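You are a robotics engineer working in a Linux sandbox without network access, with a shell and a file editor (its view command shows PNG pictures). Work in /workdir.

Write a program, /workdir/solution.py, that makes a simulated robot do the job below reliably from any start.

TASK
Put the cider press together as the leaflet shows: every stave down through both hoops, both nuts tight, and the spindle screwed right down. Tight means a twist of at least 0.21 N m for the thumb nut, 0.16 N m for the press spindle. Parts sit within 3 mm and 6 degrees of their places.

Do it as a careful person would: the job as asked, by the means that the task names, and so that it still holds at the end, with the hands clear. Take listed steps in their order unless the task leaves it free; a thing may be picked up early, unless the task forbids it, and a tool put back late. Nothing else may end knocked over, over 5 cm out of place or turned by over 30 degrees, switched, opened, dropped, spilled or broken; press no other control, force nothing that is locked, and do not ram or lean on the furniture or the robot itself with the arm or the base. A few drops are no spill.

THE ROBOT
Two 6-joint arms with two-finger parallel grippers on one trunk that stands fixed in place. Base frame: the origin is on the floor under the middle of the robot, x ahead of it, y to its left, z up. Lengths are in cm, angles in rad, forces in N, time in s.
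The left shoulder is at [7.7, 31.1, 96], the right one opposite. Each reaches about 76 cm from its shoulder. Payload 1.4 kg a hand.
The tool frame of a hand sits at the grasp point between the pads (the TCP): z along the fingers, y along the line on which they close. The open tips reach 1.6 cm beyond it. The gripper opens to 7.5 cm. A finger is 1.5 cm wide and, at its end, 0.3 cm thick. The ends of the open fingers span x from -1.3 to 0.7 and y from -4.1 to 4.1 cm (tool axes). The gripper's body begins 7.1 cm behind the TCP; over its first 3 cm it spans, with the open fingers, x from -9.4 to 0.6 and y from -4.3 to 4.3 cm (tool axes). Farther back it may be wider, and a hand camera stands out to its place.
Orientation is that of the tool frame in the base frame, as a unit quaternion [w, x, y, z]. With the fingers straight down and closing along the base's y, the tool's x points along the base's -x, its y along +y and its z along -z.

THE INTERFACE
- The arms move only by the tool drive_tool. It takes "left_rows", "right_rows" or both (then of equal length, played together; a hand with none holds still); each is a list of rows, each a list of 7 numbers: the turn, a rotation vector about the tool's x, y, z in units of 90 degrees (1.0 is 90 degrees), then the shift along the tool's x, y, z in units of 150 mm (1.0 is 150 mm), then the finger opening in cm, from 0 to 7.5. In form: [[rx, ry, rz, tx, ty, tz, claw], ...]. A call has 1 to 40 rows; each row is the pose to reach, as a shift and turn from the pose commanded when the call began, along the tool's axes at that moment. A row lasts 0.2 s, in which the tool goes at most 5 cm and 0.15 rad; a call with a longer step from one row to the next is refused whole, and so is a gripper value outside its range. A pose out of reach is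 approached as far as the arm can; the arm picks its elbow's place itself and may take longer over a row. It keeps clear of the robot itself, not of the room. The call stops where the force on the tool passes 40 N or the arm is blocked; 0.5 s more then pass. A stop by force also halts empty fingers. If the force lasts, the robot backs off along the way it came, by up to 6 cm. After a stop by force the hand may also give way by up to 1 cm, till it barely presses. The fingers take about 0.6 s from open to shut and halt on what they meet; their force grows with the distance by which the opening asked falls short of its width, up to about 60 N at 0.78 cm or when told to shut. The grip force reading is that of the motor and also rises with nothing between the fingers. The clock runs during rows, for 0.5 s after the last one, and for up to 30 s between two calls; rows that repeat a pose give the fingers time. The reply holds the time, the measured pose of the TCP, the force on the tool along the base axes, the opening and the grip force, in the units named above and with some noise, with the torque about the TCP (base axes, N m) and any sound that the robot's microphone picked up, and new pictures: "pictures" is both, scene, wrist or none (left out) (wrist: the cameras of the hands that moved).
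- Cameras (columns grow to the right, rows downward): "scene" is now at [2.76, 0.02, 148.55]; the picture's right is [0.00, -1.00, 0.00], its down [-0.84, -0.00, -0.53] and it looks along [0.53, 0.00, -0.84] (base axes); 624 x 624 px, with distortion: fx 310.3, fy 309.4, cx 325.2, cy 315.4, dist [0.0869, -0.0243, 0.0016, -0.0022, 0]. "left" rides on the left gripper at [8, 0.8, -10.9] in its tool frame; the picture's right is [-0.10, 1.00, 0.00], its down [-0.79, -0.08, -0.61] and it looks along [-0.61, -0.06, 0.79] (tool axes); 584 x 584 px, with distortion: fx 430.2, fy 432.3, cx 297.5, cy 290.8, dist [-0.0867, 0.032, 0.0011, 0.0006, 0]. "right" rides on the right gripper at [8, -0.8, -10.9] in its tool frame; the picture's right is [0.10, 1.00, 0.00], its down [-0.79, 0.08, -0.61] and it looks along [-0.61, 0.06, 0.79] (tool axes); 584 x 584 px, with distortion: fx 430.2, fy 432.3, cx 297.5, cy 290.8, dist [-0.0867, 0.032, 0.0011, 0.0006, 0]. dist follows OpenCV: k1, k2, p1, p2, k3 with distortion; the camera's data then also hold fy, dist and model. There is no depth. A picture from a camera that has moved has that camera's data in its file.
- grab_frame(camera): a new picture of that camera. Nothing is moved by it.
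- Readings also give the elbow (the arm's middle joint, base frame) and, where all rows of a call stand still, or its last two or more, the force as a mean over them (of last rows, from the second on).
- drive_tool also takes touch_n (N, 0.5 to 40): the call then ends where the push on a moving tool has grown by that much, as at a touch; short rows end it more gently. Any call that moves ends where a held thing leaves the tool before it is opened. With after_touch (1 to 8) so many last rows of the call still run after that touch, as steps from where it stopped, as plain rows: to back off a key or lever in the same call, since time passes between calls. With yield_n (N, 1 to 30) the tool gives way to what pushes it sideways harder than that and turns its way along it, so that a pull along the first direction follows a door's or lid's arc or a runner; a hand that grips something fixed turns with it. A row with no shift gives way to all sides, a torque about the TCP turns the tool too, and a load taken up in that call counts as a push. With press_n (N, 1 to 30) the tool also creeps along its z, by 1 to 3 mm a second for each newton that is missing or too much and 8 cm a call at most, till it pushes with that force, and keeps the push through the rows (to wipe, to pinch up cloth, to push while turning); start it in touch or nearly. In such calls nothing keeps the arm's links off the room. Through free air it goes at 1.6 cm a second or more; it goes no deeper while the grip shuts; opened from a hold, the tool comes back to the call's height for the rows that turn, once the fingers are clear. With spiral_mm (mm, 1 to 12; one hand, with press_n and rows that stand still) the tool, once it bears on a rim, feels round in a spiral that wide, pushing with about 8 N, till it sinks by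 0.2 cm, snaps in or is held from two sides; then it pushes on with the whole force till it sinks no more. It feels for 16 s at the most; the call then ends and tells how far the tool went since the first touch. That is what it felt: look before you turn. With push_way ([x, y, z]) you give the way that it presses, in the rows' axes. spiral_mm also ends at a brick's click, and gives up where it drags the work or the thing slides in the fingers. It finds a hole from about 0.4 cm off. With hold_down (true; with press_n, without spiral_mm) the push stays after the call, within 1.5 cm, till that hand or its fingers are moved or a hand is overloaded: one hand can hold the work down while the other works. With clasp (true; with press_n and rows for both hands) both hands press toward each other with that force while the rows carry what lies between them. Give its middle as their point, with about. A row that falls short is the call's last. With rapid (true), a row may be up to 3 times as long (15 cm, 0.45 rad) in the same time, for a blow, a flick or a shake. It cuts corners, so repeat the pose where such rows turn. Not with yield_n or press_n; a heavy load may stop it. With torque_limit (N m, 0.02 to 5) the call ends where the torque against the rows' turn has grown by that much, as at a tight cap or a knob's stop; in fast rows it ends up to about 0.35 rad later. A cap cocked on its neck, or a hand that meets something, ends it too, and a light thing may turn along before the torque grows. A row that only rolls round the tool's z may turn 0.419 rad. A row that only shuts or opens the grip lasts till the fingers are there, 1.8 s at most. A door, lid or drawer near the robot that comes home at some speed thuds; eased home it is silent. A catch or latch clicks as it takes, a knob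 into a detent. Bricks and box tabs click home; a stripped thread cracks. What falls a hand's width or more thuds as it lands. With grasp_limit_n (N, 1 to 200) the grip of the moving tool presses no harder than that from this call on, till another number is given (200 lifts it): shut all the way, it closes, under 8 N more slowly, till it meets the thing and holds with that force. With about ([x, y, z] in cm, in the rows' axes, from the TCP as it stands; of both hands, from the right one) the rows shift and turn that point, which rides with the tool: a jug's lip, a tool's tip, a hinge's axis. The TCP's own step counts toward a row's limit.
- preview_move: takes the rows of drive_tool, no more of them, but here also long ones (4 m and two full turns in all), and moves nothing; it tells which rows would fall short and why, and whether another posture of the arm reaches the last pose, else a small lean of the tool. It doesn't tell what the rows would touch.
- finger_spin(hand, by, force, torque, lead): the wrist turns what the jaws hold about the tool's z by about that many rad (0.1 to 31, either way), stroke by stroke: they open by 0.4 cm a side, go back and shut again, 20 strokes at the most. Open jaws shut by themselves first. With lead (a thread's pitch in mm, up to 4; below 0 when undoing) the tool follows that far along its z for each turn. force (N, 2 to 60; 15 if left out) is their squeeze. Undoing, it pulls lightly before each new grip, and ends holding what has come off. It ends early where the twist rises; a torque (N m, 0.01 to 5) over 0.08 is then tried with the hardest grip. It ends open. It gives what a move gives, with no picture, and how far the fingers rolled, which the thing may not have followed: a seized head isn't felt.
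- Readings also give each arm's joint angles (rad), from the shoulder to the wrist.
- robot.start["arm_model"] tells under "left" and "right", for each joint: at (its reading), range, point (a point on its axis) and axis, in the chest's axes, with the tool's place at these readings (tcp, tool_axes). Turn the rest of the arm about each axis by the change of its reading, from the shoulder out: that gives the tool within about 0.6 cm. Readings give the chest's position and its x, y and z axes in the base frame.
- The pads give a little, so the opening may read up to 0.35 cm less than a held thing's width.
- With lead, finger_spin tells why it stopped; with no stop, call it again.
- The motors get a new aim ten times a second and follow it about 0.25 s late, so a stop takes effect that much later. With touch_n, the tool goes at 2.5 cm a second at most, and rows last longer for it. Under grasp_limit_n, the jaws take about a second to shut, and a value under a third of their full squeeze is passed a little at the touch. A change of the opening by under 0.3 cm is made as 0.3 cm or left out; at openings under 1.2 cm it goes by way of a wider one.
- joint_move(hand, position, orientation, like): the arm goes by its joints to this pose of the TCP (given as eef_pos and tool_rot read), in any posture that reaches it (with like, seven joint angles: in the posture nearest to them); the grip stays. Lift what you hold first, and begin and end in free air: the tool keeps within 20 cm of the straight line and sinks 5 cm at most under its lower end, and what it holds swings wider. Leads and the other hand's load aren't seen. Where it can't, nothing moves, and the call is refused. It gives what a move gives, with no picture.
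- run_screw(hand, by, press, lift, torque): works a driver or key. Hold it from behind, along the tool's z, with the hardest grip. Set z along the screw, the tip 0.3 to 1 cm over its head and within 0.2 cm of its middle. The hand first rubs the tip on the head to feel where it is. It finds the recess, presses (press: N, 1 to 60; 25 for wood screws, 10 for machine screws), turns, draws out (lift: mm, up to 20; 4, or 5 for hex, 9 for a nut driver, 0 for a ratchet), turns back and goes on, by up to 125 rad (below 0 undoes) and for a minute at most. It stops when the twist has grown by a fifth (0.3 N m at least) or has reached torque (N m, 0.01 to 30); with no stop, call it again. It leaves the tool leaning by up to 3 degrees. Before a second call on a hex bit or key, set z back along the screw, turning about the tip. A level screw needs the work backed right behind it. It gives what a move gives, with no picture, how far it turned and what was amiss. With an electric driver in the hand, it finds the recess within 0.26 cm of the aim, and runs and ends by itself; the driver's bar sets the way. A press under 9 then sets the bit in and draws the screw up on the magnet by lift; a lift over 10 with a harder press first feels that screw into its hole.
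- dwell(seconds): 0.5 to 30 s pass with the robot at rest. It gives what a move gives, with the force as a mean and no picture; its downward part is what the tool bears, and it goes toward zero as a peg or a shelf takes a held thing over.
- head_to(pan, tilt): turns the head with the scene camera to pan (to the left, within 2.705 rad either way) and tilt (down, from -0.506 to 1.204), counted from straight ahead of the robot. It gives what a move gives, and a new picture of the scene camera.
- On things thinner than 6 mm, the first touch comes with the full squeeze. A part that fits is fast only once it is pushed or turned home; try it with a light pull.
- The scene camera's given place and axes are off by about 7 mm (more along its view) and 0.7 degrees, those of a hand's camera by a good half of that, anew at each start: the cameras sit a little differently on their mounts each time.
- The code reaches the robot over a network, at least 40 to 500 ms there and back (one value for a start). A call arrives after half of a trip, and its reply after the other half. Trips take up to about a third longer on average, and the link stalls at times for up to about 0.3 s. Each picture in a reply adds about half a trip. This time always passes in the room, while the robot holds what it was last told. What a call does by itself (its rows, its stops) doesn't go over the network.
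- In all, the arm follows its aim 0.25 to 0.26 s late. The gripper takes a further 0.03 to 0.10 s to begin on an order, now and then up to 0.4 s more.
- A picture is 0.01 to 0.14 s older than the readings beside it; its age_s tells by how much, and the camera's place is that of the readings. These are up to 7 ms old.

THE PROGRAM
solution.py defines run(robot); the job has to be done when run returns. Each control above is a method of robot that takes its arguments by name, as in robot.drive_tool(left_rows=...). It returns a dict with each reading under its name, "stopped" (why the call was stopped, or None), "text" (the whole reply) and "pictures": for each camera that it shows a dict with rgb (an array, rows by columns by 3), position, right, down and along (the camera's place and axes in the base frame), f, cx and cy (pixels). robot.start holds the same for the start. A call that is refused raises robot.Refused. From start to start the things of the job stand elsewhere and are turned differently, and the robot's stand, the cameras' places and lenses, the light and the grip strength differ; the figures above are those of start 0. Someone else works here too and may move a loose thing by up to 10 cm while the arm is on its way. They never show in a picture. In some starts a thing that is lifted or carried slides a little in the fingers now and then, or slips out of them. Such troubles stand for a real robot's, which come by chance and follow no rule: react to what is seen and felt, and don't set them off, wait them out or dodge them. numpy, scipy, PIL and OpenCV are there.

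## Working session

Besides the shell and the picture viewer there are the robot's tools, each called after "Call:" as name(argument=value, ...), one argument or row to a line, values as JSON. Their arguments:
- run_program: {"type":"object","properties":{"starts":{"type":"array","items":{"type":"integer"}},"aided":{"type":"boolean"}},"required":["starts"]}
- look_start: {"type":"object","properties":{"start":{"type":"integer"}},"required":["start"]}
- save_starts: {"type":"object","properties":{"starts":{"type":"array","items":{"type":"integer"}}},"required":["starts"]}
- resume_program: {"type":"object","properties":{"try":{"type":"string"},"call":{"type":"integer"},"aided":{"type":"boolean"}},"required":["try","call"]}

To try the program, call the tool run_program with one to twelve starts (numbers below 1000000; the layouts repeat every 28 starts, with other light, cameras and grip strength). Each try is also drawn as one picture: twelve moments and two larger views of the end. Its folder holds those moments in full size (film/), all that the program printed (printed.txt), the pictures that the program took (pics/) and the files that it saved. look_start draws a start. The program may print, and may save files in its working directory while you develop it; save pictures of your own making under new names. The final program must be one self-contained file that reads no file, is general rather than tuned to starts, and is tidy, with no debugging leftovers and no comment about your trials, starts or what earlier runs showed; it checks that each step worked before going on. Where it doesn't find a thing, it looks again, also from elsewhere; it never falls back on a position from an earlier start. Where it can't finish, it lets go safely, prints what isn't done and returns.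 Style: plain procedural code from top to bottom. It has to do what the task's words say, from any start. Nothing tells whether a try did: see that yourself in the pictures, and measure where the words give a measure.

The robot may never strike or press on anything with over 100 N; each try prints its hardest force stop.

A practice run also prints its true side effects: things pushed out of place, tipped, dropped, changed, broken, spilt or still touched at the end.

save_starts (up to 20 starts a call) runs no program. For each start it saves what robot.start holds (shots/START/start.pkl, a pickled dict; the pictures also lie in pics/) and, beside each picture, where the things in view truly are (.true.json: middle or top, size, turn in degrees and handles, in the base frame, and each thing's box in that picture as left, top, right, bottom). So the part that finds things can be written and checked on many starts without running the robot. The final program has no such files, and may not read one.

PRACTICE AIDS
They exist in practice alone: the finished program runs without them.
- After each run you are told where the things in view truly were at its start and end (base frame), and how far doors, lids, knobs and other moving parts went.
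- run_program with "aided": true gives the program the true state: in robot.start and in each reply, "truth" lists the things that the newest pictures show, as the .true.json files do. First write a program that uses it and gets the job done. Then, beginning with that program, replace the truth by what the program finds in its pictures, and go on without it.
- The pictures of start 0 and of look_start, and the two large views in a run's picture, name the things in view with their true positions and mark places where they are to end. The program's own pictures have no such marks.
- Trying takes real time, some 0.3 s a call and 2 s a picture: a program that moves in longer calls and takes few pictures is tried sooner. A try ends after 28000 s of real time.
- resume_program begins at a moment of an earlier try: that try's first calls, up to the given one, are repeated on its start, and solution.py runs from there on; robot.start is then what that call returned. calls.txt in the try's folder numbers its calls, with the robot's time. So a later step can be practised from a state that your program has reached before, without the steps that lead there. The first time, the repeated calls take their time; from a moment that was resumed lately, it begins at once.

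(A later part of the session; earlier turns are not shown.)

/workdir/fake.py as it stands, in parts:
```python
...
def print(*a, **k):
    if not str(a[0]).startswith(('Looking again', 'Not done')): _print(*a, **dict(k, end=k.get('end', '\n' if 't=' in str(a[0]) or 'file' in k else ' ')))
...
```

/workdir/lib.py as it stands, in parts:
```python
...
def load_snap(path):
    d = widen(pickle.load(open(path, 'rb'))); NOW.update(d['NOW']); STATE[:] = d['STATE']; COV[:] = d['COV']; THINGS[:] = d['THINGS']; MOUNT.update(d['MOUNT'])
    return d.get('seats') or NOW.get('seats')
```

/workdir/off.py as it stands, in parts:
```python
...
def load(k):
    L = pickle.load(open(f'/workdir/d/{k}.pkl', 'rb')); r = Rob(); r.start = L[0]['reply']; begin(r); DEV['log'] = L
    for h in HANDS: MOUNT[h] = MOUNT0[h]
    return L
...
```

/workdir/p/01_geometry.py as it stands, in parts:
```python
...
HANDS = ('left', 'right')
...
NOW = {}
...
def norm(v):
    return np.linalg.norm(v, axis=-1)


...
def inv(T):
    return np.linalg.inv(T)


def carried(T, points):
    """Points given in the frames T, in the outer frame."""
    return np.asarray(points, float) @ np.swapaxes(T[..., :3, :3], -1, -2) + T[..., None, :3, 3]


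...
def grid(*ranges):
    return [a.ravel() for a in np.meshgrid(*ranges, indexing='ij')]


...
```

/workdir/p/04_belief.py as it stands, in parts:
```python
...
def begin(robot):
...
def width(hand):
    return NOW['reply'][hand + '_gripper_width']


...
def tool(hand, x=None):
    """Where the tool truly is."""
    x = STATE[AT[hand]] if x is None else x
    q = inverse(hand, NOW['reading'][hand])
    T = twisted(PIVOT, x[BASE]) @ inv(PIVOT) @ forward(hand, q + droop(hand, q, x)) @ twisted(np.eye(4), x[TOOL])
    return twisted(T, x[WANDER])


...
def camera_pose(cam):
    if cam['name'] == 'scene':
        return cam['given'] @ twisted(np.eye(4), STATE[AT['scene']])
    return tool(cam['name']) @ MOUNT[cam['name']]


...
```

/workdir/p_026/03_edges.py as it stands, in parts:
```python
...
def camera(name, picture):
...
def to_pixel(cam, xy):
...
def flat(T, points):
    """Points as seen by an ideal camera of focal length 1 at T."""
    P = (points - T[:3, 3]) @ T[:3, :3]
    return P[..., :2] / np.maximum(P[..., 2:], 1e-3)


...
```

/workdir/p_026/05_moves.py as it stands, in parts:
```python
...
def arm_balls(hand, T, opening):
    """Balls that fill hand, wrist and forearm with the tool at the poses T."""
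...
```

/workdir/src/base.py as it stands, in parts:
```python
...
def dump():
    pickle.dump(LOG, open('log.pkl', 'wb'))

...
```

View /workdir/v/a.png

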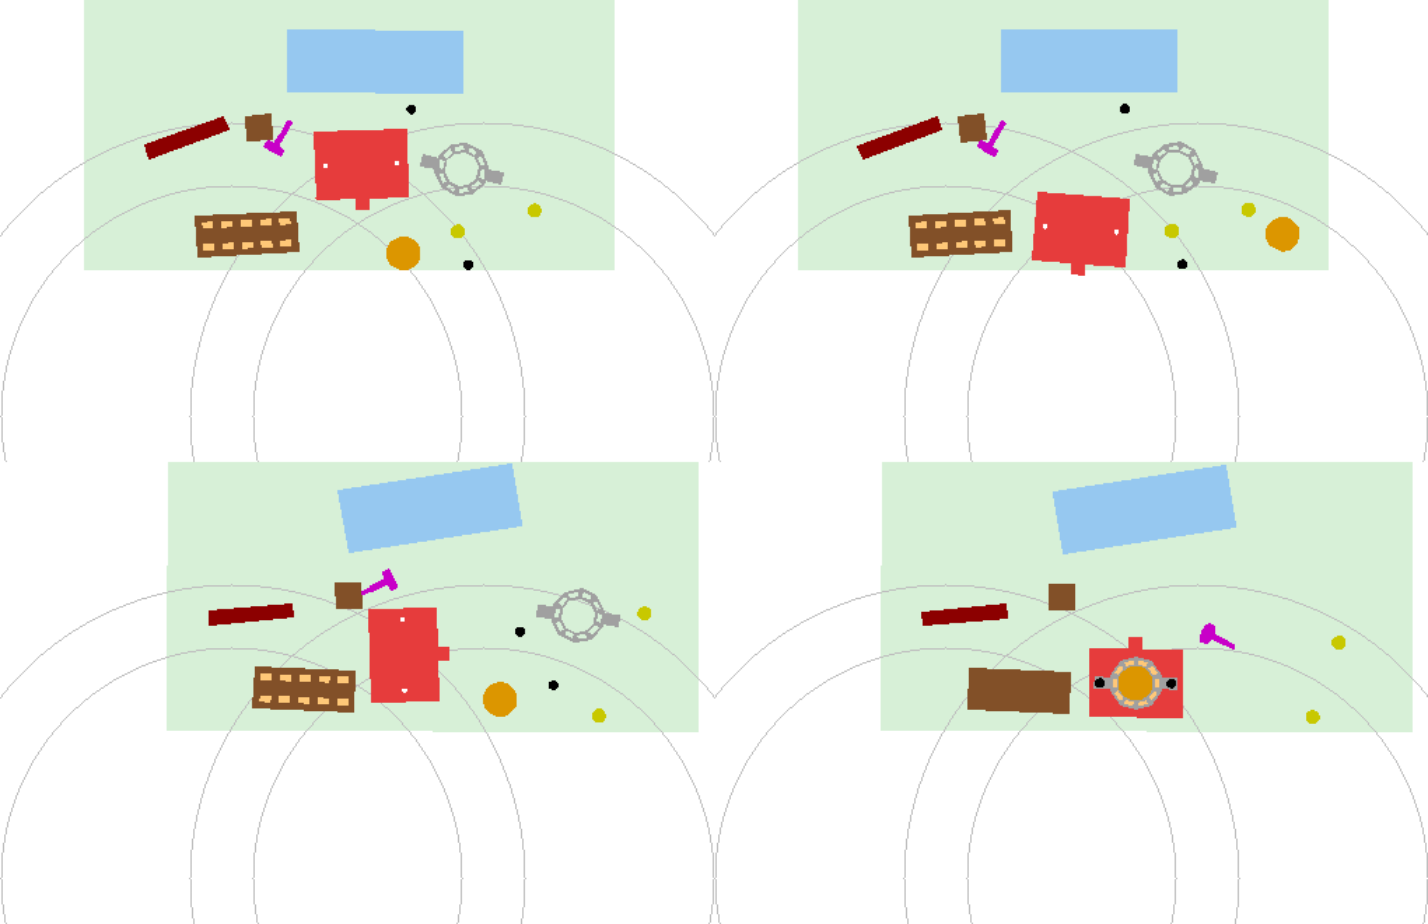

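```bash
cd /workdir; for f in runs/02[2-9]*/out.txt; do grep -B1 "width .* 2.40" $f | grep -v '^--' | paste - - | cut -c1-120 | sed "s|^|${f:5:12} |"; done; python - <<'E'
import pickle
s=pickle.load(open('/workdir/shots/0/start.pkl','rb'))
print([j['range'] for j in s['arm_model']['left']['joints']] if 'joints' in s['arm_model']['left'] else s['arm_model']['left'])
E
grep -h "newkey.*out of reach" runs/02[2-9]*/out.txt | cut -c1-220
```

```text
022_start2/o [33 85] newkey right_mean force [-0.65, -0.01, 0.07]	[33 86] width 2.31 2.40 55.60
023_start1/o [387 760] at grip beam [0.12 0.16 0.19 0.00 -0.01 -0.00] (-5.00 -1.00 1.70)	[388 761] width 2.23 2.40 52.20
023_start2/o [34 84] newkey right_mean force [-0.15, -0.25, 0.39]	[34 85] width 2.31 2.40 56.40
026_start112 [534 1093] at grip beam [0.09 -0.07 0.26 0.00 -0.01 -0.00] (-4.60 0.60 0.70)	[535 1094] width 2.32 2.40 59.70
026_start114 [36 75] newkey right_mean force [-1.82, -1.02, -0.06]	[36 76] width 2.32 2.40 56.30
026_start119 [539 1331] at grip beam [0.13 -0.03 0.20 -0.00 -0.01 -0.00] (-0.60 -0.60 2.70)	[540 1332] width 2.22 2.40 53.30
026_start119 [550 1365] at grip beam [0.23 -0.01 0.19 -0.00 -0.01 -0.00] (-3.60 -0.90 0.80)	[551 1366] width 2.22 2.40 54.30
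026_start119 [561 1398] at grip beam [0.30 0.06 0.25 0.00 -0.01 -0.00] (-4.80 0.30 1.50)	[562 1400] width 0.00 2.40 38.80
026_start119 [571 1439] at grip beam [0.22 0.00 0.21 0.01 -0.01 0.00] (-4.20 -0.30 -0.10)	[572 1441] width 2.22 2.40 53.70
026_start119 [582 1471] at grip beam [0.23 0.05 0.34 0.00 -0.01 0.00] (-3.90 -0.50 0.40)	[583 1472] width 0.00 2.40 38.50
026_start119 [592 1509] at grip beam [0.21 0.13 0.33 0.00 -0.01 0.00] (-3.90 -0.30 0.30)	[593 1511] width 2.22 2.40 54.10
026_start119 [603 1540] at grip beam [0.23 0.02 0.29 -0.00 -0.01 -0.00] (-2.30 -1.20 0.50)	[604 1541] width 2.22 2.40 54.50
026_start119 [614 1573] at grip beam [0.17 -0.03 0.30 -0.00 -0.01 0.00] (-3.20 0.30 0.30)	[615 1574] width 2.26 2.40 53.60
026_start121 [467 970] at grip beam [0.17 -0.12 0.25 -0.01 -0.01 0.00] (5.70 0.70 1.70)	[468 972] width 0.00 2.40 39.40
026_start121 [477 1003] at grip beam [-0.03 -0.04 0.18 -0.00 -0.00 -0.00] (-3.70 -0.50 2.60)	[478 1004] width 2.24 2.40 52.00
026_start126 [627 1255] at grip beam [0.17 -0.06 0.08 -0.00 -0.00 -0.00] (-4.50 1.10 0.50)	[628 1257] width 2.27 2.40 55.40
026_start126 [638 1277] at grip beam [0.23 -0.10 0.15 -0.01 -0.01 -0.00] (-4.20 0.60 1.20)	[639 1278] width 0.00 2.40 42.30
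026_start126 [648 1309] at grip beam [0.09 -0.02 0.20 -0.00 -0.01 0.00] (-3.60 -0.10 1.10)	[649 1310] width 2.31 2.40 54.60
026_start138 [402 742] at grip beam [0.13 -0.05 0.19 0.00 -0.01 0.00] (-5.20 -3.00 0.80)	[403 744] width 2.30 2.40 50.80
029_start142 [42 95] newkey right_mean force [-0.21, -0.13, -0.03]	[42 96] width 0.00 2.40 5.20 43.60
029_start154 [585 1366] at grip beam [0.20 -0.03 0.18 -0.00 -0.01 0.00] (1.90 -1.20 2.20)	[586 1367] width 0.00 2.40 5.20 39.90
029_start154 [597 1407] at grip beam [0.01 0.10 0.21 -0.00 -0.01 0.00] (-4.60 0.80 0.20)	[598 1408] width 2.27 2.40 5.20 55.30
029_start154 [610 1440] at grip beam [0.13 0.03 0.29 -0.00 -0.01 -0.00] (-5.40 2.00 0.50)	[611 1442] width 2.24 2.40 5.20 54.60
029_start154 [624 1480] STOP (left) stopped in row 1 (left hand): the held thing left the tool; the commanded pose is now the measure
029_start154 [635 1521] at grip beam [0.08 0.07 0.17 0.00 -0.00 0.00] (-2.80 0.60 0.70)	[636 1523] width 2.23 2.40 5.20 54.90
029_start154 [650 1568] at grip beam [-0.02 0.02 0.11 -0.00 -0.00 -0.00] (-3.80 0.40 0.90)	[651 1569] width 2.27 2.40 5.20 54.90
029_start154 [663 1601] at grip beam [0.09 -0.14 0.21 -0.00 -0.01 -0.00] (-2.40 0.00 1.00)	[664 1602] width 0.00 2.40 5.20 42.50
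029_start154 [675 1639] at grip beam [0.12 -0.09 0.19 0.00 -0.00 -0.00] (-3.60 0.50 0.80)	[676 1641] width 2.23 2.40 5.20 54.50
029_start166 [415 787] at grip beam [0.01 0.12 0.34 0.01 0.00 -0.00] (-3.30 -2.70 0.90)	[416 789] width 2.30 2.40 5.20 51.40
{'at': [-0.5887, 0.07767, 0.0, 1.7476, 1.3172, 1.57638, -0.5873], 'range': [[-2.58309, 3.01942], [-1.53589, 2.05949], [0.0, 0.0], [0.03491, 3.05433], [-1.53589, 1.53589], [0.03491, 3.10669], [-2.05949, 2.05949]], 'point': [[6.0, 30.0, -4.09], [7.66, 31.11, 0.0], [7.66, 31.11, 0.0], [9.37, 32.25, 26.32], [30.34, 46.25, 25.96], [33.62, 48.44, 18.55], [30.32, 46.26, 15.03]], 'axis': [[0.0, 0.0, -1.0], [-0.5553, 0.8317, 0.0], [0.0, 0.0, 0.0], [-0.5553, 0.8317, 0.0], [-0.5553, 0.8317, 0.0], [0.8317, 0.5553, -0.0009], [0.0039, -0.0041, 1.0]], 'slides': [False, False, False, False, False, False, False], 'tcp': [25.87, 46.31, 1.95], 'tool_axes': [[-1.0, -0.0015, 0.0039], [-0.0015, 1.0, 0.0041], [-0.0039, 0.0041, -1.0]]}
[99 267] newkey right hand out of reach, approached as far as the arm can row 5 (row 5: the arm would meet the robot's body; short by 0.4 cm and 0.052 rad
[125 349] newkey left hand out of reach, approached as far as the arm can row 26 (row 26: the arm would meet the robot's body; short by 0.4 cm and 0.052 r
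[129 363] newkey right hand out of reach, approached as far as the arm can row 8 (row 8: the arm would meet the robot's body; short by 1.2 cm and 0.017 rad
[74 205] newkey right hand out of reach, approached as far as the arm can row 2 (row 2: the arm would meet the other arm; short by 1.0 cm and 0.052 rad)
[50 122] newkey right hand out of reach, approached as far as the arm can row 25 (row 25: the arm would meet the other arm; short by 2.6 cm and 0.087 rad)
[124 380] newkey left hand out of reach, approached as far as the arm can row 18 (row 18: the arm would meet the other arm; short by 1.5 cm and 0.017 rad)
[126 388] newkey right hand out of reach, approached as far as the arm can row 2 (row 2: the arm would meet the other arm; short by 0.7 cm and 0.0 rad)
[48 119] newkey right hand out of reach, approached as far as the arm can row 17 (row 17: the arm would meet the other arm; short by 1.3 cm and 0.0 rad)
[49 123] newkey left hand out of reach, approached as far as the arm can row 2 (row 2: the arm would meet the other arm; short by 0.9 cm and 0.0 rad)
[21 44] newkey right hand out of reach, approached as far as the arm can row 3 (row 3: joint 4 at its end (1 is at the shoulder); short by 1.0 cm and 0.0
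[123 305] newkey right hand out of reach, approached as far as the arm can row 3 (row 3: the arm would meet the other arm; short by 0.9 cm and 0.0 rad)
[56 147] newkey left hand out of reach, approached as far as the arm can row 3 (row 3: the arm would meet the other arm; short by 0.8 cm and 0.0 rad)
[29 56] newkey right hand out of reach, approached as far as the arm can row 2 (row 2: joint 4 at its end (1 is at the shoulder); short by 0.4 cm and 0.0
[89 213] newkey right hand out of reach, approached as far as the arm can row 23 (row 23: the arm would meet the other arm; short by 0.7 cm and 0.052 rad)
[90 218] newkey left hand out of reach, approached as far as the arm can row 1 (row 1: the arm would meet the other arm; short by 0.3 cm and 0.0 rad)
```

```bash
cd /workdir; for k in stave hoop plunger sleeve nut spindle; do grep -h "at grip $k" runs/029*/out.txt | tr -d '[]' | awk -v k=$k '{x+=$6;z+=$8;zz+=$8*$8;n++} END{if(n)print k,n,x/n,z/n,sqrt(zz/n-z*z/n/n)}'; done
cat > t45.py <<'E'
exec(open('/workdir/lib.py').read())
load_snap('/workdir/runs/029_start168/snap_end.pkl')
for h in HANDS: print(h, NOW['reply'][h+'_joint angles'], NOW['reply'][h+'_eef_pos'], NOW['reply'][h+'_elbow'], width(h))
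for f in (tool, lambda h: NOW['reading'][h]):
    (A,ra),(B,rb)=[arm_balls(h,f(h),width(h)) for h in HANDS]
    D=norm(A[:,None]-B)-ra[:,None]-rb; i,j=np.unravel_index(D.argmin(),D.shape); print(D.min(), carried(inv(f('left')),[A[i]]),ra[i],carried(inv(f('right')),[B[j]]),rb[j])
E
python t45.py; ls runs/029_start168/film; grep -n "" runs/029_start168/calls.txt | sed -n 84,92p; ls runs/029_start168/pics | tail -8
```

```text
stave 50 0.0334 0.0746 0.0978
hoop 6 0.055 0.0883333 0.0267187
plunger 9 0.00888889 0.0811111 0.0595249
sleeve 10 0.1 0.049 0.0413401
nut 7 0.142857 0.1 0.139079
spindle 5 -0.008 0.15 0.0363318
left [0.812, 0.703, 0.0, 1.669, -0.37, 1.716, 0.073] [48.99, -12.36, 88.75] [19.1, 16.2, 116.1] 7.5
right [0.536, 0.216, 0.0, 1.377, 0.766, 1.449, 0.061] [44.39, -4.56, 107.25] [12.61, -26.09, 121.8] 7.48
1.1668916605191575 [[-10.70 -0.19 -16.63]] 4.0 [[0.46 -3.90 1.42]] 0.16
1.1095780054349453 [[-10.68 -0.46 -16.63]] 4.0 [[0.14 4.22 -1.70]] 0.48
00_0s.png
01_9s.png
02_21s.png
03_32s.png
04_46s.png
05_86s.png
06_105s.png
07_137s.png
08_169s.png
09_201s.png
10_236s.png
11_271s.png
84:84 206.7 s drive_tool
85:85 208.8 s drive_tool
86:86 209.8 s drive_tool
87:87 210.9 s drive_tool
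88:88 212.9 s drive_tool
89:89 218.2 s drive_tool
90:90 218.9 s drive_tool
91:91 219.7 s drive_tool
92:92 220.5 s drive_tool
092_right.json
092_right.png
096_left.json
096_left.png
099_left.json
099_left.png
101_left.json
101_left.png
```

View /workdir/runs/029_start168/film.png

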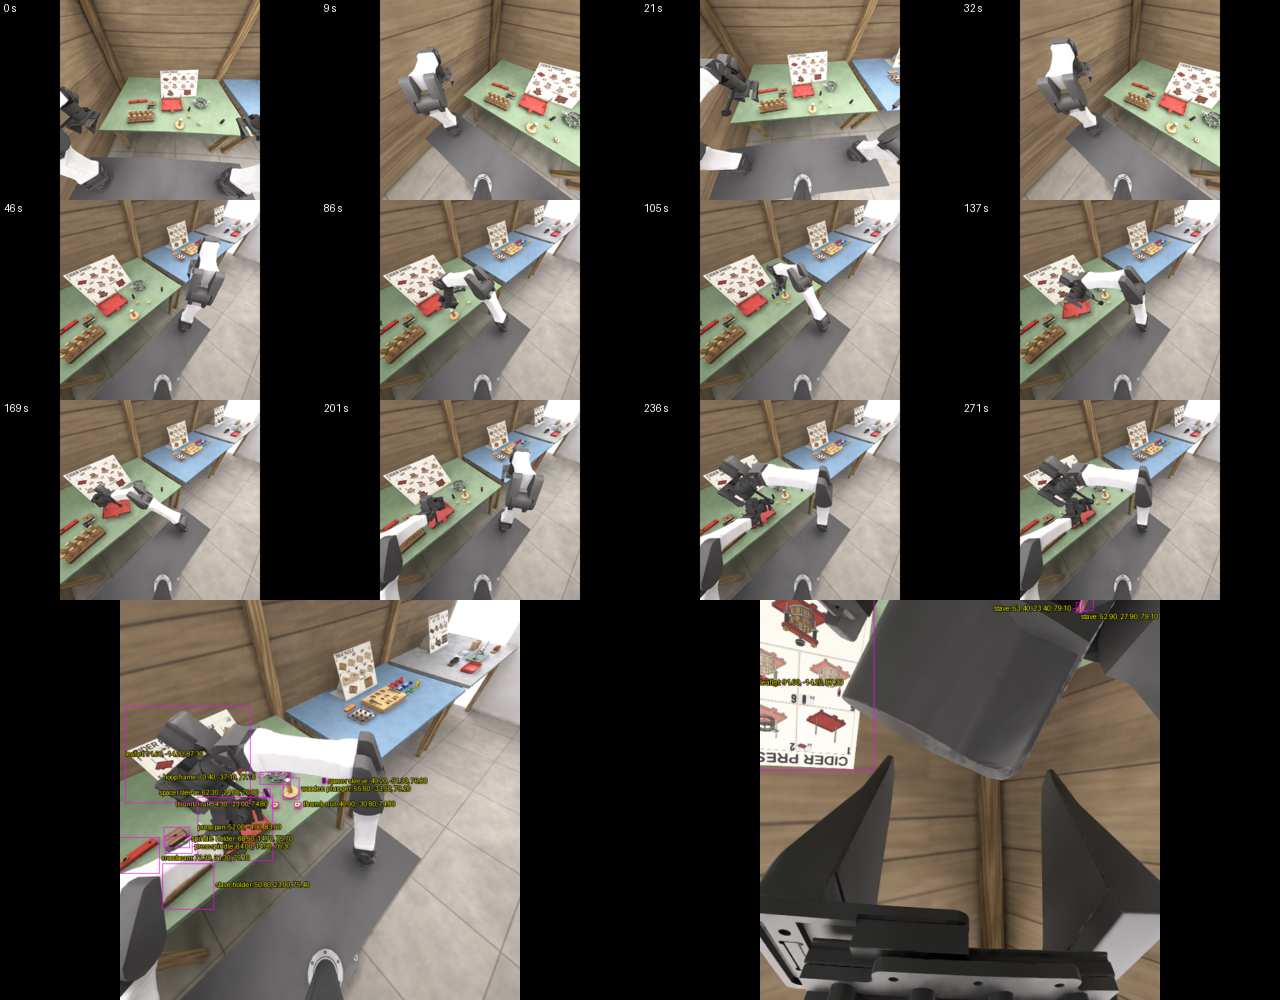

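Call:
save_starts(
  starts=[200,201,202,203,204,205,206,207,208,209,210,211,212,213,214,215,216,217,218,219],
)

```text
shots/200: start.pkl, pics/000_scene.true.json, pics/000_right.true.json, pics/000_left.true.json
shots/201: start.pkl, pics/000_scene.true.json, pics/000_right.true.json, pics/000_left.true.json
shots/202: start.pkl, pics/000_scene.true.json, pics/000_right.true.json, pics/000_left.true.json
shots/203: start.pkl, pics/000_scene.true.json, pics/000_right.true.json, pics/000_left.true.json
shots/204: start.pkl, pics/000_scene.true.json, pics/000_right.true.json, pics/000_left.true.json
shots/205: start.pkl, pics/000_scene.true.json, pics/000_right.true.json, pics/000_left.true.json
shots/206: start.pkl, pics/000_scene.true.json, pics/000_right.true.json, pics/000_left.true.json
shots/207: start.pkl, pics/000_scene.true.json, pics/000_right.true.json, pics/000_left.true.json
shots/208: start.pkl, pics/000_scene.true.json, pics/000_right.true.json, pics/000_left.true.json
shots/209: start.pkl, pics/000_scene.true.json, pics/000_right.true.json, pics/000_left.true.json
shots/210: start.pkl, pics/000_scene.true.json, pics/000_right.true.json, pics/000_left.true.json
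shots/211: start.pkl, pics/000_scene.true.json, pics/000_right.true.json, pics/000_left.true.json
shots/212: start.pkl, pics/000_scene.true.json, pics/000_right.true.json, pics/000_left.true.json
shots/213: start.pkl, pics/000_scene.true.json, pics/000_right.true.json, pics/000_left.true.json
shots/214: start.pkl, pics/000_scene.true.json, pics/000_right.true.json, pics/000_left.true.json
shots/215: start.pkl, pics/000_scene.true.json, pics/000_right.true.json, pics/000_left.true.json
shots/216: start.pkl, pics/000_scene.true.json, pics/000_right.true.json, pics/000_left.true.json
shots/217: start.pkl, pics/000_scene.true.json, pics/000_right.true.json, pics/000_left.true.json
shots/218: start.pkl, pics/000_scene.true.json, pics/000_right.true.json, pics/000_left.true.json
shots/219: start.pkl, pics/000_scene.true.json, pics/000_right.true.json, pics/000_left.true.json
```

Call:
save_starts(
  starts=[220,221,222,223,224,225,226,227,228,229,230,231,232,233,234,235,236,237,238,239],
)

```text
shots/220: start.pkl, pics/000_scene.true.json, pics/000_right.true.json, pics/000_left.true.json
shots/221: start.pkl, pics/000_scene.true.json, pics/000_right.true.json, pics/000_left.true.json
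shots/222: start.pkl, pics/000_scene.true.json, pics/000_right.true.json, pics/000_left.true.json
shots/223: start.pkl, pics/000_scene.true.json, pics/000_right.true.json, pics/000_left.true.json
shots/224: start.pkl, pics/000_scene.true.json, pics/000_right.true.json, pics/000_left.true.json
shots/225: start.pkl, pics/000_scene.true.json, pics/000_right.true.json, pics/000_left.true.json
shots/226: start.pkl, pics/000_scene.true.json, pics/000_right.true.json, pics/000_left.true.json
shots/227: start.pkl, pics/000_scene.true.json, pics/000_right.true.json, pics/000_left.true.json
shots/228: start.pkl, pics/000_scene.true.json, pics/000_right.true.json, pics/000_left.true.json
shots/229: start.pkl, pics/000_scene.true.json, pics/000_right.true.json, pics/000_left.true.json
shots/230: start.pkl, pics/000_scene.true.json, pics/000_right.true.json, pics/000_left.true.json
shots/231: start.pkl, pics/000_scene.true.json, pics/000_right.true.json, pics/000_left.true.json
shots/232: start.pkl, pics/000_scene.true.json, pics/000_right.true.json, pics/000_left.true.json
shots/233: start.pkl, pics/000_scene.true.json, pics/000_right.true.json, pics/000_left.true.json
shots/234: start.pkl, pics/000_scene.true.json, pics/000_right.true.json, pics/000_left.true.json
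shots/235: start.pkl, pics/000_scene.true.json, pics/000_right.true.json, pics/000_left.true.json
shots/236: start.pkl, pics/000_scene.true.json, pics/000_right.true.json, pics/000_left.true.json
shots/237: start.pkl, pics/000_scene.true.json, pics/000_right.true.json, pics/000_left.true.json
shots/238: start.pkl, pics/000_scene.true.json, pics/000_right.true.json, pics/000_left.true.json
shots/239: start.pkl, pics/000_scene.true.json, pics/000_right.true.json, pics/000_left.true.json
```

Call:
save_starts(
  starts=[240,241,242,243,244,245,246,247,248,249,250,251,252,253,254,255,151,179,263,291],
)

```text
shots/240: start.pkl, pics/000_scene.true.json, pics/000_right.true.json, pics/000_left.true.json
shots/241: start.pkl, pics/000_scene.true.json, pics/000_right.true.json, pics/000_left.true.json
shots/242: start.pkl, pics/000_scene.true.json, pics/000_right.true.json, pics/000_left.true.json
shots/243: start.pkl, pics/000_scene.true.json, pics/000_right.true.json, pics/000_left.true.json
shots/244: start.pkl, pics/000_scene.true.json, pics/000_right.true.json, pics/000_left.true.json
shots/245: start.pkl, pics/000_scene.true.json, pics/000_right.true.json, pics/000_left.true.json
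shots/246: start.pkl, pics/000_scene.true.json, pics/000_right.true.json, pics/000_left.true.json
shots/247: start.pkl, pics/000_scene.true.json, pics/000_right.true.json, pics/000_left.true.json
shots/248: start.pkl, pics/000_scene.true.json, pics/000_right.true.json, pics/000_left.true.json
shots/249: start.pkl, pics/000_scene.true.json, pics/000_right.true.json, pics/000_left.true.json
shots/250: start.pkl, pics/000_scene.true.json, pics/000_right.true.json, pics/000_left.true.json
shots/251: start.pkl, pics/000_scene.true.json, pics/000_right.true.json, pics/000_left.true.json
shots/252: start.pkl, pics/000_scene.true.json, pics/000_right.true.json, pics/000_left.true.json
shots/253: start.pkl, pics/000_scene.true.json, pics/000_right.true.json, pics/000_left.true.json
shots/254: start.pkl, pics/000_scene.true.json, pics/000_right.true.json, pics/000_left.true.json
shots/255: start.pkl, pics/000_scene.true.json, pics/000_right.true.json, pics/000_left.true.json
shots/151: start.pkl, pics/000_scene.true.json, pics/000_right.true.json, pics/000_left.true.json
shots/179: start.pkl, pics/000_scene.true.json, pics/000_right.true.json, pics/000_left.true.json
shots/263: start.pkl, pics/000_scene.true.json, pics/000_right.true.json, pics/000_left.true.json
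shots/291: start.pkl, pics/000_scene.true.json, pics/000_right.true.json, pics/000_left.true.json
```

```bash
cd /workdir
sed -n 1,75p p/03_edges.py
```

```text
# ---------------------------------------------------------------- fitting solids to the edges in pictures

def camera(name, picture):
    rgb = picture['rgb'].astype(np.float32)
    planes = np.dstack([rgb.mean(2), rgb[..., 0] - rgb[..., 1], rgb[..., 2] - rgb[..., 1]])
    u, _, v = np.linalg.svd(np.array([picture['right'], picture['down'], picture['along']]).T)
    return dict(name=name, rgb=rgb, planes=cv2.GaussianBlur(planes, (0, 0), .7), size=np.array(rgb.shape[1::-1]),
                f=np.array([picture['f'], picture.get('fy', picture['f'])]), c=np.array([picture['cx'], picture['cy']]),
                dist=picture.get('dist', np.zeros(5)), given=pose(u @ v, picture['position']))


def to_pixel(cam, xy):
    k1, k2, p1, p2, k3 = cam['dist']
    x, y = xy[..., 0], xy[..., 1]
    r = np.minimum(x * x + y * y, 3)
    g = 1 + r * (k1 + r * (k2 + r * k3))
    bent = [x * g + 2 * p1 * x * y + p2 * (r + 2 * x * x), y * g + p1 * (r + 2 * y * y) + 2 * p2 * x * y]
    return np.stack(bent, -1) * cam['f'] + cam['c']


def flat(T, points):
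    """Points as seen by an ideal camera of focal length 1 at T."""
    P = (points - T[:3, 3]) @ T[:3, :3]
    return P[..., :2] / np.maximum(P[..., 2:], 1e-3)


def stage(T, bodies):
    """All solids of the bodies [(model, pose)] in the frame of a camera at T."""
    points, planes, owner = [], [], []
    for k, (m, B) in enumerate(bodies):
        D = inv(T) @ B
        n = m['planes'][:, :3] @ D[:3, :3].T
        points.append(carried(D, m['points']))
        planes.append(np.c_[n, m['planes'][:, 3] - n @ D[:3, 3]])
        owner += [k] * len(m['paint'])
    npoints, nplanes, paint = (np.concatenate([m[key] for m, _ in bodies]) for key in ('npoints', 'nplanes', 'paint'))
    P, at = np.vstack(points), np.cumsum(npoints) - npoints
    xy = P[:, :2] / np.maximum(P[:, 2:], 1e-2)
    low, high = np.minimum.reduceat(xy, at), np.maximum.reduceat(xy, at)
    low[np.maximum.reduceat(P[:, 2], at) < .5] = 1e9
    return dict(points=points, planes=np.vstack(planes), nplanes=nplanes, first=np.cumsum(nplanes) - nplanes,
                low=low, high=high, paint=paint, owner=np.array(owner))


def cast(st, xy):
    """Depth, solid (-1: none) and face normal that the rays through xy meet first."""
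    depth, which, normal = np.full(len(xy), 1e4), np.full(len(xy), -1), np.zeros((len(xy), 3))
    x, y = xy[:, :1], xy[:, 1:]
    ray, solid = np.nonzero((x > st['low'][:, 0]) & (x < st['high'][:, 0]) & (y > st['low'][:, 1]) & (y < st['high'][:, 1]))
    if len(ray):
        n = st['nplanes'][solid]
        at = np.cumsum(n) - n
        index = np.arange(n.sum()) + np.repeat(st['first'][solid] - at, n)
        way, plane = xy[np.repeat(ray, n)], st['planes'][index]
        slope = plane[:, 0] * way[:, 0] + plane[:, 1] * way[:, 1] + plane[:, 2]
        t = -plane[:, 3] / np.where(slope == 0, 1e-12, slope)
        entries = np.where(slope < 0, t, -1e9)
        enter, leave = np.maximum.reduceat(entries, at), np.minimum.reduceat(np.where(slope < 0, 1e9, t), at)
        face = np.maximum.reduceat(np.where(entries == np.repeat(enter, n), index, 0), at)
        hit = np.flatnonzero((enter < leave) & (enter > .5))
        hit = hit[np.argsort(-enter[hit])]
        depth[ray[hit]], which[ray[hit]], normal[ray[hit]] = enter[hit], solid[hit], st['planes'][face[hit], :3]
    return depth, which, normal


def outline(cam, T, bodies, count, gap):
    """Points, gap pixels apart, on the visible edges of the first count bodies."""
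    st, f, found = stage(T, bodies), cam['f'][0], []
    for k, (m, B) in enumerate(bodies[:count]):
        A, E = st['points'][k][m['ends'].T]
        front = np.einsum('ekj,ej->ek', m['normals'], (inv(B) @ T)[:3, 3] - m['points'][m['ends'][:, 0]]) > 0
        sharp = np.einsum('ej,ej->e', m['normals'][:, 0], m['normals'][:, 1]) < .85
        e = np.flatnonzero(((front[:, 0] != front[:, 1]) | (front[:, 0] & sharp)) & (A[:, 2] > 2) & (E[:, 2] > 2))
```

```bash
cd /workdir; cat > t47.py <<'E'
# colour statistics of the start pictures
exec(open('/workdir/lib.py').read())
class R: pass
rows=[]; ims={}
for k in sorted(int(d) for d in os.listdir('/workdir/shots')):
    r=R(); r.start=pickle.load(open(f'/workdir/shots/{k}/start.pkl','rb')); begin(r)
    for name in ('scene','left','right'):
        cam=camera(name,r.start['pictures'][name]); cam['T']=camera_pose(cam); rgb=cv2.GaussianBlur(cam['rgb'],(0,0),1.2)
        L=np.log(rgb+5); S=np.dstack([L[...,1],L[...,0]-L[...,1],L[...,2]-L[...,1]])
        def at(P):
            uv=to_pixel(cam,flat(cam['T'],P)).astype(int); uv=uv[((uv>0)&(uv<cam['size'])).all(1)]; return S[uv[:,1],uv[:,0]]
        if name=='scene': ref=np.median(at(np.transpose(grid(np.linspace(8,15,8),np.linspace(-18,18,20),[86]))),0)
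        else: ref=np.median(at(carried(tool(name),np.transpose(grid([.7],np.linspace(-3,3,20),np.linspace(-8,-6.2,8))))),0)
        d=S-ref; m=(d[...,0]>.15)&(d[...,1]<-.07)&(d[...,2]<-.07)
        tab=np.median(S[m],0) if m.sum()>2000 else np.full(3,np.nan)
        rows.append((k,name,*ref,*tab,m.mean(),(cam['rgb'].max(2)>252).mean())); ims[k,name]=cam['rgb']
for name in ('scene','left','right'):
    A=np.array([r[2:] for r in rows if r[1]==name]); K=np.array([r[0] for r in rows if r[1]==name]); A=np.c_[A,A[:,3:6]-A[:,:3]]
    print(name,len(A),np.isnan(A[:,3]).sum()); 
    for f in (np.nanmin,np.nanmedian,np.nanmax): print('  ',f(A,0))
    print('   bluest',K[np.argsort(-A[:,2])[:6]],np.sort(A[:,2])[::-1][:6],'yellowest',K[np.argsort(A[:,2])[:4]], 'dark',K[np.argsort(A[:,0])[:4]],'bright',K[np.argsort(-A[:,0])[:4]])
pickle.dump(rows,open('/workdir/f/colours.pkl','wb'))
E
OMP_NUM_THREADS=1 python t47.py; sed -n 76,198p p/03_edges.py | grep -n "PAINT" 
```

```text
scene 88 0
   [4.49 -0.27 -0.11 4.93 -0.41 -0.32 0.05 0.00 0.29 -0.15 -0.24]
   [4.77 0.01 0.01 5.19 -0.13 -0.20 0.09 0.01 0.41 -0.14 -0.21]
   [5.12 0.17 0.24 5.51 0.01 0.03 0.17 0.16 0.55 -0.13 -0.19]
   bluest [151 252  19  11 209   3] [0.24 0.09 0.09 0.09 0.08 0.07] yellowest [ 21 215 211 205] dark [255 220 233 245] bright [208  27  11 223]
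left 88 11
   [3.80 -0.10 -0.28 4.45 -0.22 -0.31 0.00 0.00 0.36 -0.19 -0.21]
   [4.21 0.02 -0.07 5.27 -0.13 -0.20 0.17 0.01 1.07 -0.16 -0.14]
   [5.12 0.18 0.06 5.56 -0.01 -0.13 0.44 0.16 1.38 -0.11 -0.08]
   bluest [ 11 151 209  23   4   2] [0.06 0.05 0.04 0.03 0.02 0.02] yellowest [218 239 224 244] dark [209  24 227 229] bright [  5  11 263 250]
right 88 2
   [3.66 -0.14 -0.19 4.91 -0.24 -0.30 0.00 0.00 0.31 -0.16 -0.19]
   [4.16 0.01 -0.04 5.27 -0.13 -0.20 0.29 0.00 1.11 -0.15 -0.16]
   [5.05 0.14 0.06 5.50 -0.02 -0.13 0.50 0.18 1.44 -0.07 -0.09]
   bluest [  3 254   2  11 252 200] [0.06 0.04 0.04 0.04 0.04 0.03] yellowest [208 211   4   1] dark [238 224 231 202] bright [ 17 208   4  19]
33:    a, b = PAINT[edge['paint'].T]
```

```bash
cd /workdir; sed -n 96,198p p/03_edges.py; cat > t48.py <<'E'
import cv2,numpy as np,glob
np.set_printoptions(precision=2,suppress=True,linewidth=200)
def sh(im):
    L=np.log(cv2.GaussianBlur(im,(0,0),1.5)[...,::-1].astype(float)+5); return np.dstack([L[...,1],L[...,0]-L[...,1],L[...,2]-L[...,1]])
for f in sorted(glob.glob('runs/029_start151/pics/*scene.png'))[:8]: print(f[-13:], np.median(sh(cv2.imread(f))[490:520,300:350].reshape(-1,3),0), np.median(sh(cv2.imread(f)).reshape(-1,3),0))
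for run in ('145','147','166'):
  for h in ('left','right'):
    A=np.array([np.median(sh(cv2.imread(f))[540:580,200:400].reshape(-1,3),0) for f in sorted(glob.glob('runs/029_start%s/pics/*%s.png'%(run,h)))[::4]])
    print(run,h,len(A),np.percentile(A,[2,50,98],0).T.ravel())
E
python t48.py
```

```text
def edge_peaks(cam, edge, reach):
    """Across each outline point, pixel by pixel: how much like the expected edge a peak there is, and its exact offset."""
    t = np.arange(-reach - 2, reach + 3.)
    across = edge['uv'][:, None] + t[:, None] * edge['n'][:, None]
    aside = edge['n'][:, None, ::-1] * [1, -1]
    taps = [cv2.remap(cam['planes'], (across + k * aside).astype(np.float32), None, cv2.INTER_LINEAR,
                      borderMode=cv2.BORDER_REPLICATE) for k in (-1.5, 0, 1.5)]
    line, weight = sum(taps) / 3, np.array([1, 1.3, .8], np.float32)
    step = (line[:, 2:] - line[:, :-2]) / 2 * weight
    size, lengthwise = norm(step), norm((taps[2] - taps[0])[:, 1:-1] / 3 * weight)
    a, b = PAINT[edge['paint'].T]
    most, least = np.maximum(a[:, 3], b[:, 3]), np.minimum(a[:, 3], b[:, 3])
    trust = np.c_[np.minimum(most, 2 * least + .2 * (most == 1)), np.ones((len(a), 2))]
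    want, step = (b - a)[:, :3] * trust * weight, step * trust[:, None]
    agree = np.einsum('itk,ik->it', step, unit(want)) / np.sqrt(norm(step) ** 2 + 1)
    sure = np.clip(norm(want) / 80, 0, 1)[:, None]
    strength = size / (cv2.blur(line[..., 0], (9, 1))[:, 1:-1] + 60) * 210
    score = strength / (strength + 7) * np.clip(1 - sure * (.9 - agree), 0, 1)
    score = score * size ** 2 / (size ** 2 + 4 * lengthwise ** 2 + 1e-6)
    left, mid, right = size[:, :-2], size[:, 1:-1], size[:, 2:]
    peak = (mid > left) & (mid >= right) & (strength[:, 1:-1] > 1.8)
    offset = t[2:-2] + np.where(peak, .5 * (left - right) / np.minimum(left - 2 * mid + right, -1e-6), 0)
    return np.where(peak, score[:, 1:-1], 0), offset


def pull_table(score, offset, sigma):
    """For each whole-pixel offset: where the best peak within about sigma is, and its worth."""
    k, n = int(np.ceil(2.5 * sigma)), score.shape[1]
    t = np.arange(n) - (n - 1) / 2
    best, worth, target = np.zeros(score.shape), np.zeros(score.shape), np.tile(t, (len(score), 1))
    score, offset = (np.pad(a, ((0, 0), (k, k))) for a in (score, offset))
    for j in range(2 * k + 1):
        s, o = score[:, j:j + n], offset[:, j:j + n]
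        value = s * np.exp(-.5 * ((o - t) / sigma) ** 2)
        better = value > best
        best, worth, target = np.where(better, value, best), np.where(better, s, worth), np.where(better, o, target)
    return target, worth


def pulls(table, shift, sigma):
    """How far and how strongly the picture pulls at outline points that have been shifted."""
    target, worth = table
    n = target.shape[1]
    i = np.clip(np.rint(shift + (n - 1) / 2).astype(int), 0, n - 1) + np.arange(len(target)) * n
    rest = target.ravel()[i] - shift
    return rest, worth.ravel()[i] * np.exp(-.5 * (rest / sigma) ** 2)


def lever(edge, about):
    return np.c_[edge['slope'], np.cross(edge['point'] - about, edge['slope'])]


def match(cams, bodies, rest, L, least=0.):
    """Moves cameras and bodies till the bodies' edges fit the pictures.

    Their twists (cameras first) are L @ u, for u of unit variance; rest(cam, T) gives all else that may hide them.
    Returns u, what the pictures tell about u, and for each body its number of outline points and their mean worth.
    Bodies whose worth stays below least have no say in the result.
    """
    u, spread, count = np.zeros(L.shape[1]), 1., len(bodies)
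    for sweep in range(4):
        d = (L @ u).reshape(-1, 6)
        placed = [(m, twisted(T, d[len(cams) + k])) for k, (m, T) in enumerate(bodies)]
        origins, edges, rows = np.array([T[:3, 3] for _, T in placed]), [], []
        for i, cam in enumerate(cams):
            T = twisted(cam['T'], d[i])
            edge = outline(cam, T, placed + rest(cam, T), count, cam['f'][0] / (60 if sweep == 0 else 90))
            J = np.zeros((len(edge['uv']), len(d), 6))
            J[:, i] = -lever(edge, T[:3, 3])
            J[np.arange(len(J)), len(cams) + edge['body']] = lever(edge, origins[edge['body']])
            edges.append(edge)
            rows.append(J.reshape(-1, d.size) @ L)
        J, body = np.vstack(rows), np.concatenate([edge['body'] for edge in edges])
        if len(J) < 6:
            return u, np.zeros((len(u), len(u))), np.zeros(count), np.zeros(count)
        wide = spread * max(np.percentile(norm(J[body == k]), 80) for k in np.unique(body))
        search = sweep < 2 and wide > 1
        reach = int(np.clip(2.5 * wide + 4, 5, 70)) if search else 5
        peaks = [edge_peaks(cam, edge, reach) for cam, edge in zip(cams, edges) if len(edge['uv'])]
        score, offset = (np.vstack(a) for a in zip(*peaks))
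        tries = int(np.clip(12 * wide, 30, 200)) if search else 0
        U = np.vstack([0 * u, RANDOM.normal(size=(tries, len(u))) * spread * RANDOM.uniform(.3, 1.2, (tries, 1))])
        for sigma in [s for s in (8, 4) if search and s < 1.2 * wide] + [2] * (sweep < 3) + [1]:
            table, noise = pull_table(score, offset, sigma), (2. * sigma) ** 2
            if len(U) > 1:
                gain = np.linalg.inv(.4 * J.T @ J / noise + np.eye(len(u)))
                for _ in range(6):
                    r, w = pulls(table, U @ J.T, sigma)
                    U = U + ((w * r) @ J / noise - u - U) @ gain
                worth = pulls(table, U @ J.T, sigma)[1].sum(1) / 4 - norm(u + U) ** 2 / 2
                U = U[np.argsort(-worth)[:max(len(U) // 2, 8) if sigma > 1 else 1]]
            for _ in range(5 * (len(U) == 1)):
                r, w = pulls(table, J @ U[0], sigma)
                U = U + np.linalg.solve((J.T * w) @ J / noise + np.eye(len(u)), J.T @ (w * r) / noise - u - U[0])
        u, spread = u + U[0], min(1., max(.2, 3 / max(wide, 1e-6)))
    r, w = pulls(table, J @ U[0], 1)
    trace_match(cams, edges, w, J @ U[0])
    points = np.bincount(body, minlength=count)
    worth = np.bincount(body, w, count) / np.maximum(points, 1)
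    weighted = J.T * w * (worth >= least)[body] / 4
    return u + np.linalg.solve(weighted @ J + np.eye(len(u)), weighted @ r - u), weighted @ J, points, worth
000_scene.png [ 4.97 -0.27  0.22] [ 4.74 -0.22  0.03]
004_scene.png [ 5.08 -0.27  0.24] [ 4.81 -0.15  0.02]
005_scene.png [ 5.11 -0.27  0.23] [ 4.88 -0.15  0.01]
006_scene.png [ 5.13 -0.27  0.23] [ 5.02 -0.16  0.01]
007_scene.png [ 5.13 -0.27  0.23] [ 4.89 -0.15  0.02]
008_scene.png [ 5.12 -0.27  0.23] [ 4.93 -0.16  0.01]
009_scene.png [ 5.16 -0.27  0.23] [ 4.89 -0.15  0.01]
015_scene.png [ 5.11 -0.27  0.23] [ 4.89 -0.15  0.02]
145 left 41 [ 4.03  4.38  4.7  -0.02 -0.01 -0.01 -0.03 -0.02 -0.02]
145 right 38 [ 3.58  3.9   4.09 -0.05  0.    0.   -0.05 -0.02  0.  ]
147 left 42 [ 3.53  4.01  4.54  0.01  0.02  0.04 -0.07  0.    0.02]
147 right 35 [ 3.98  4.13  4.33  0.02  0.04  0.06 -0.02  0.    0.  ]
166 left 43 [ 2.76  3.58  4.01 -0.12  0.    0.09 -0.22 -0.06  0.  ]
166 right 20 [ 3.89  4.09  4.47 -0.07 -0.04 -0.03  0.03  0.05  0.06]
```

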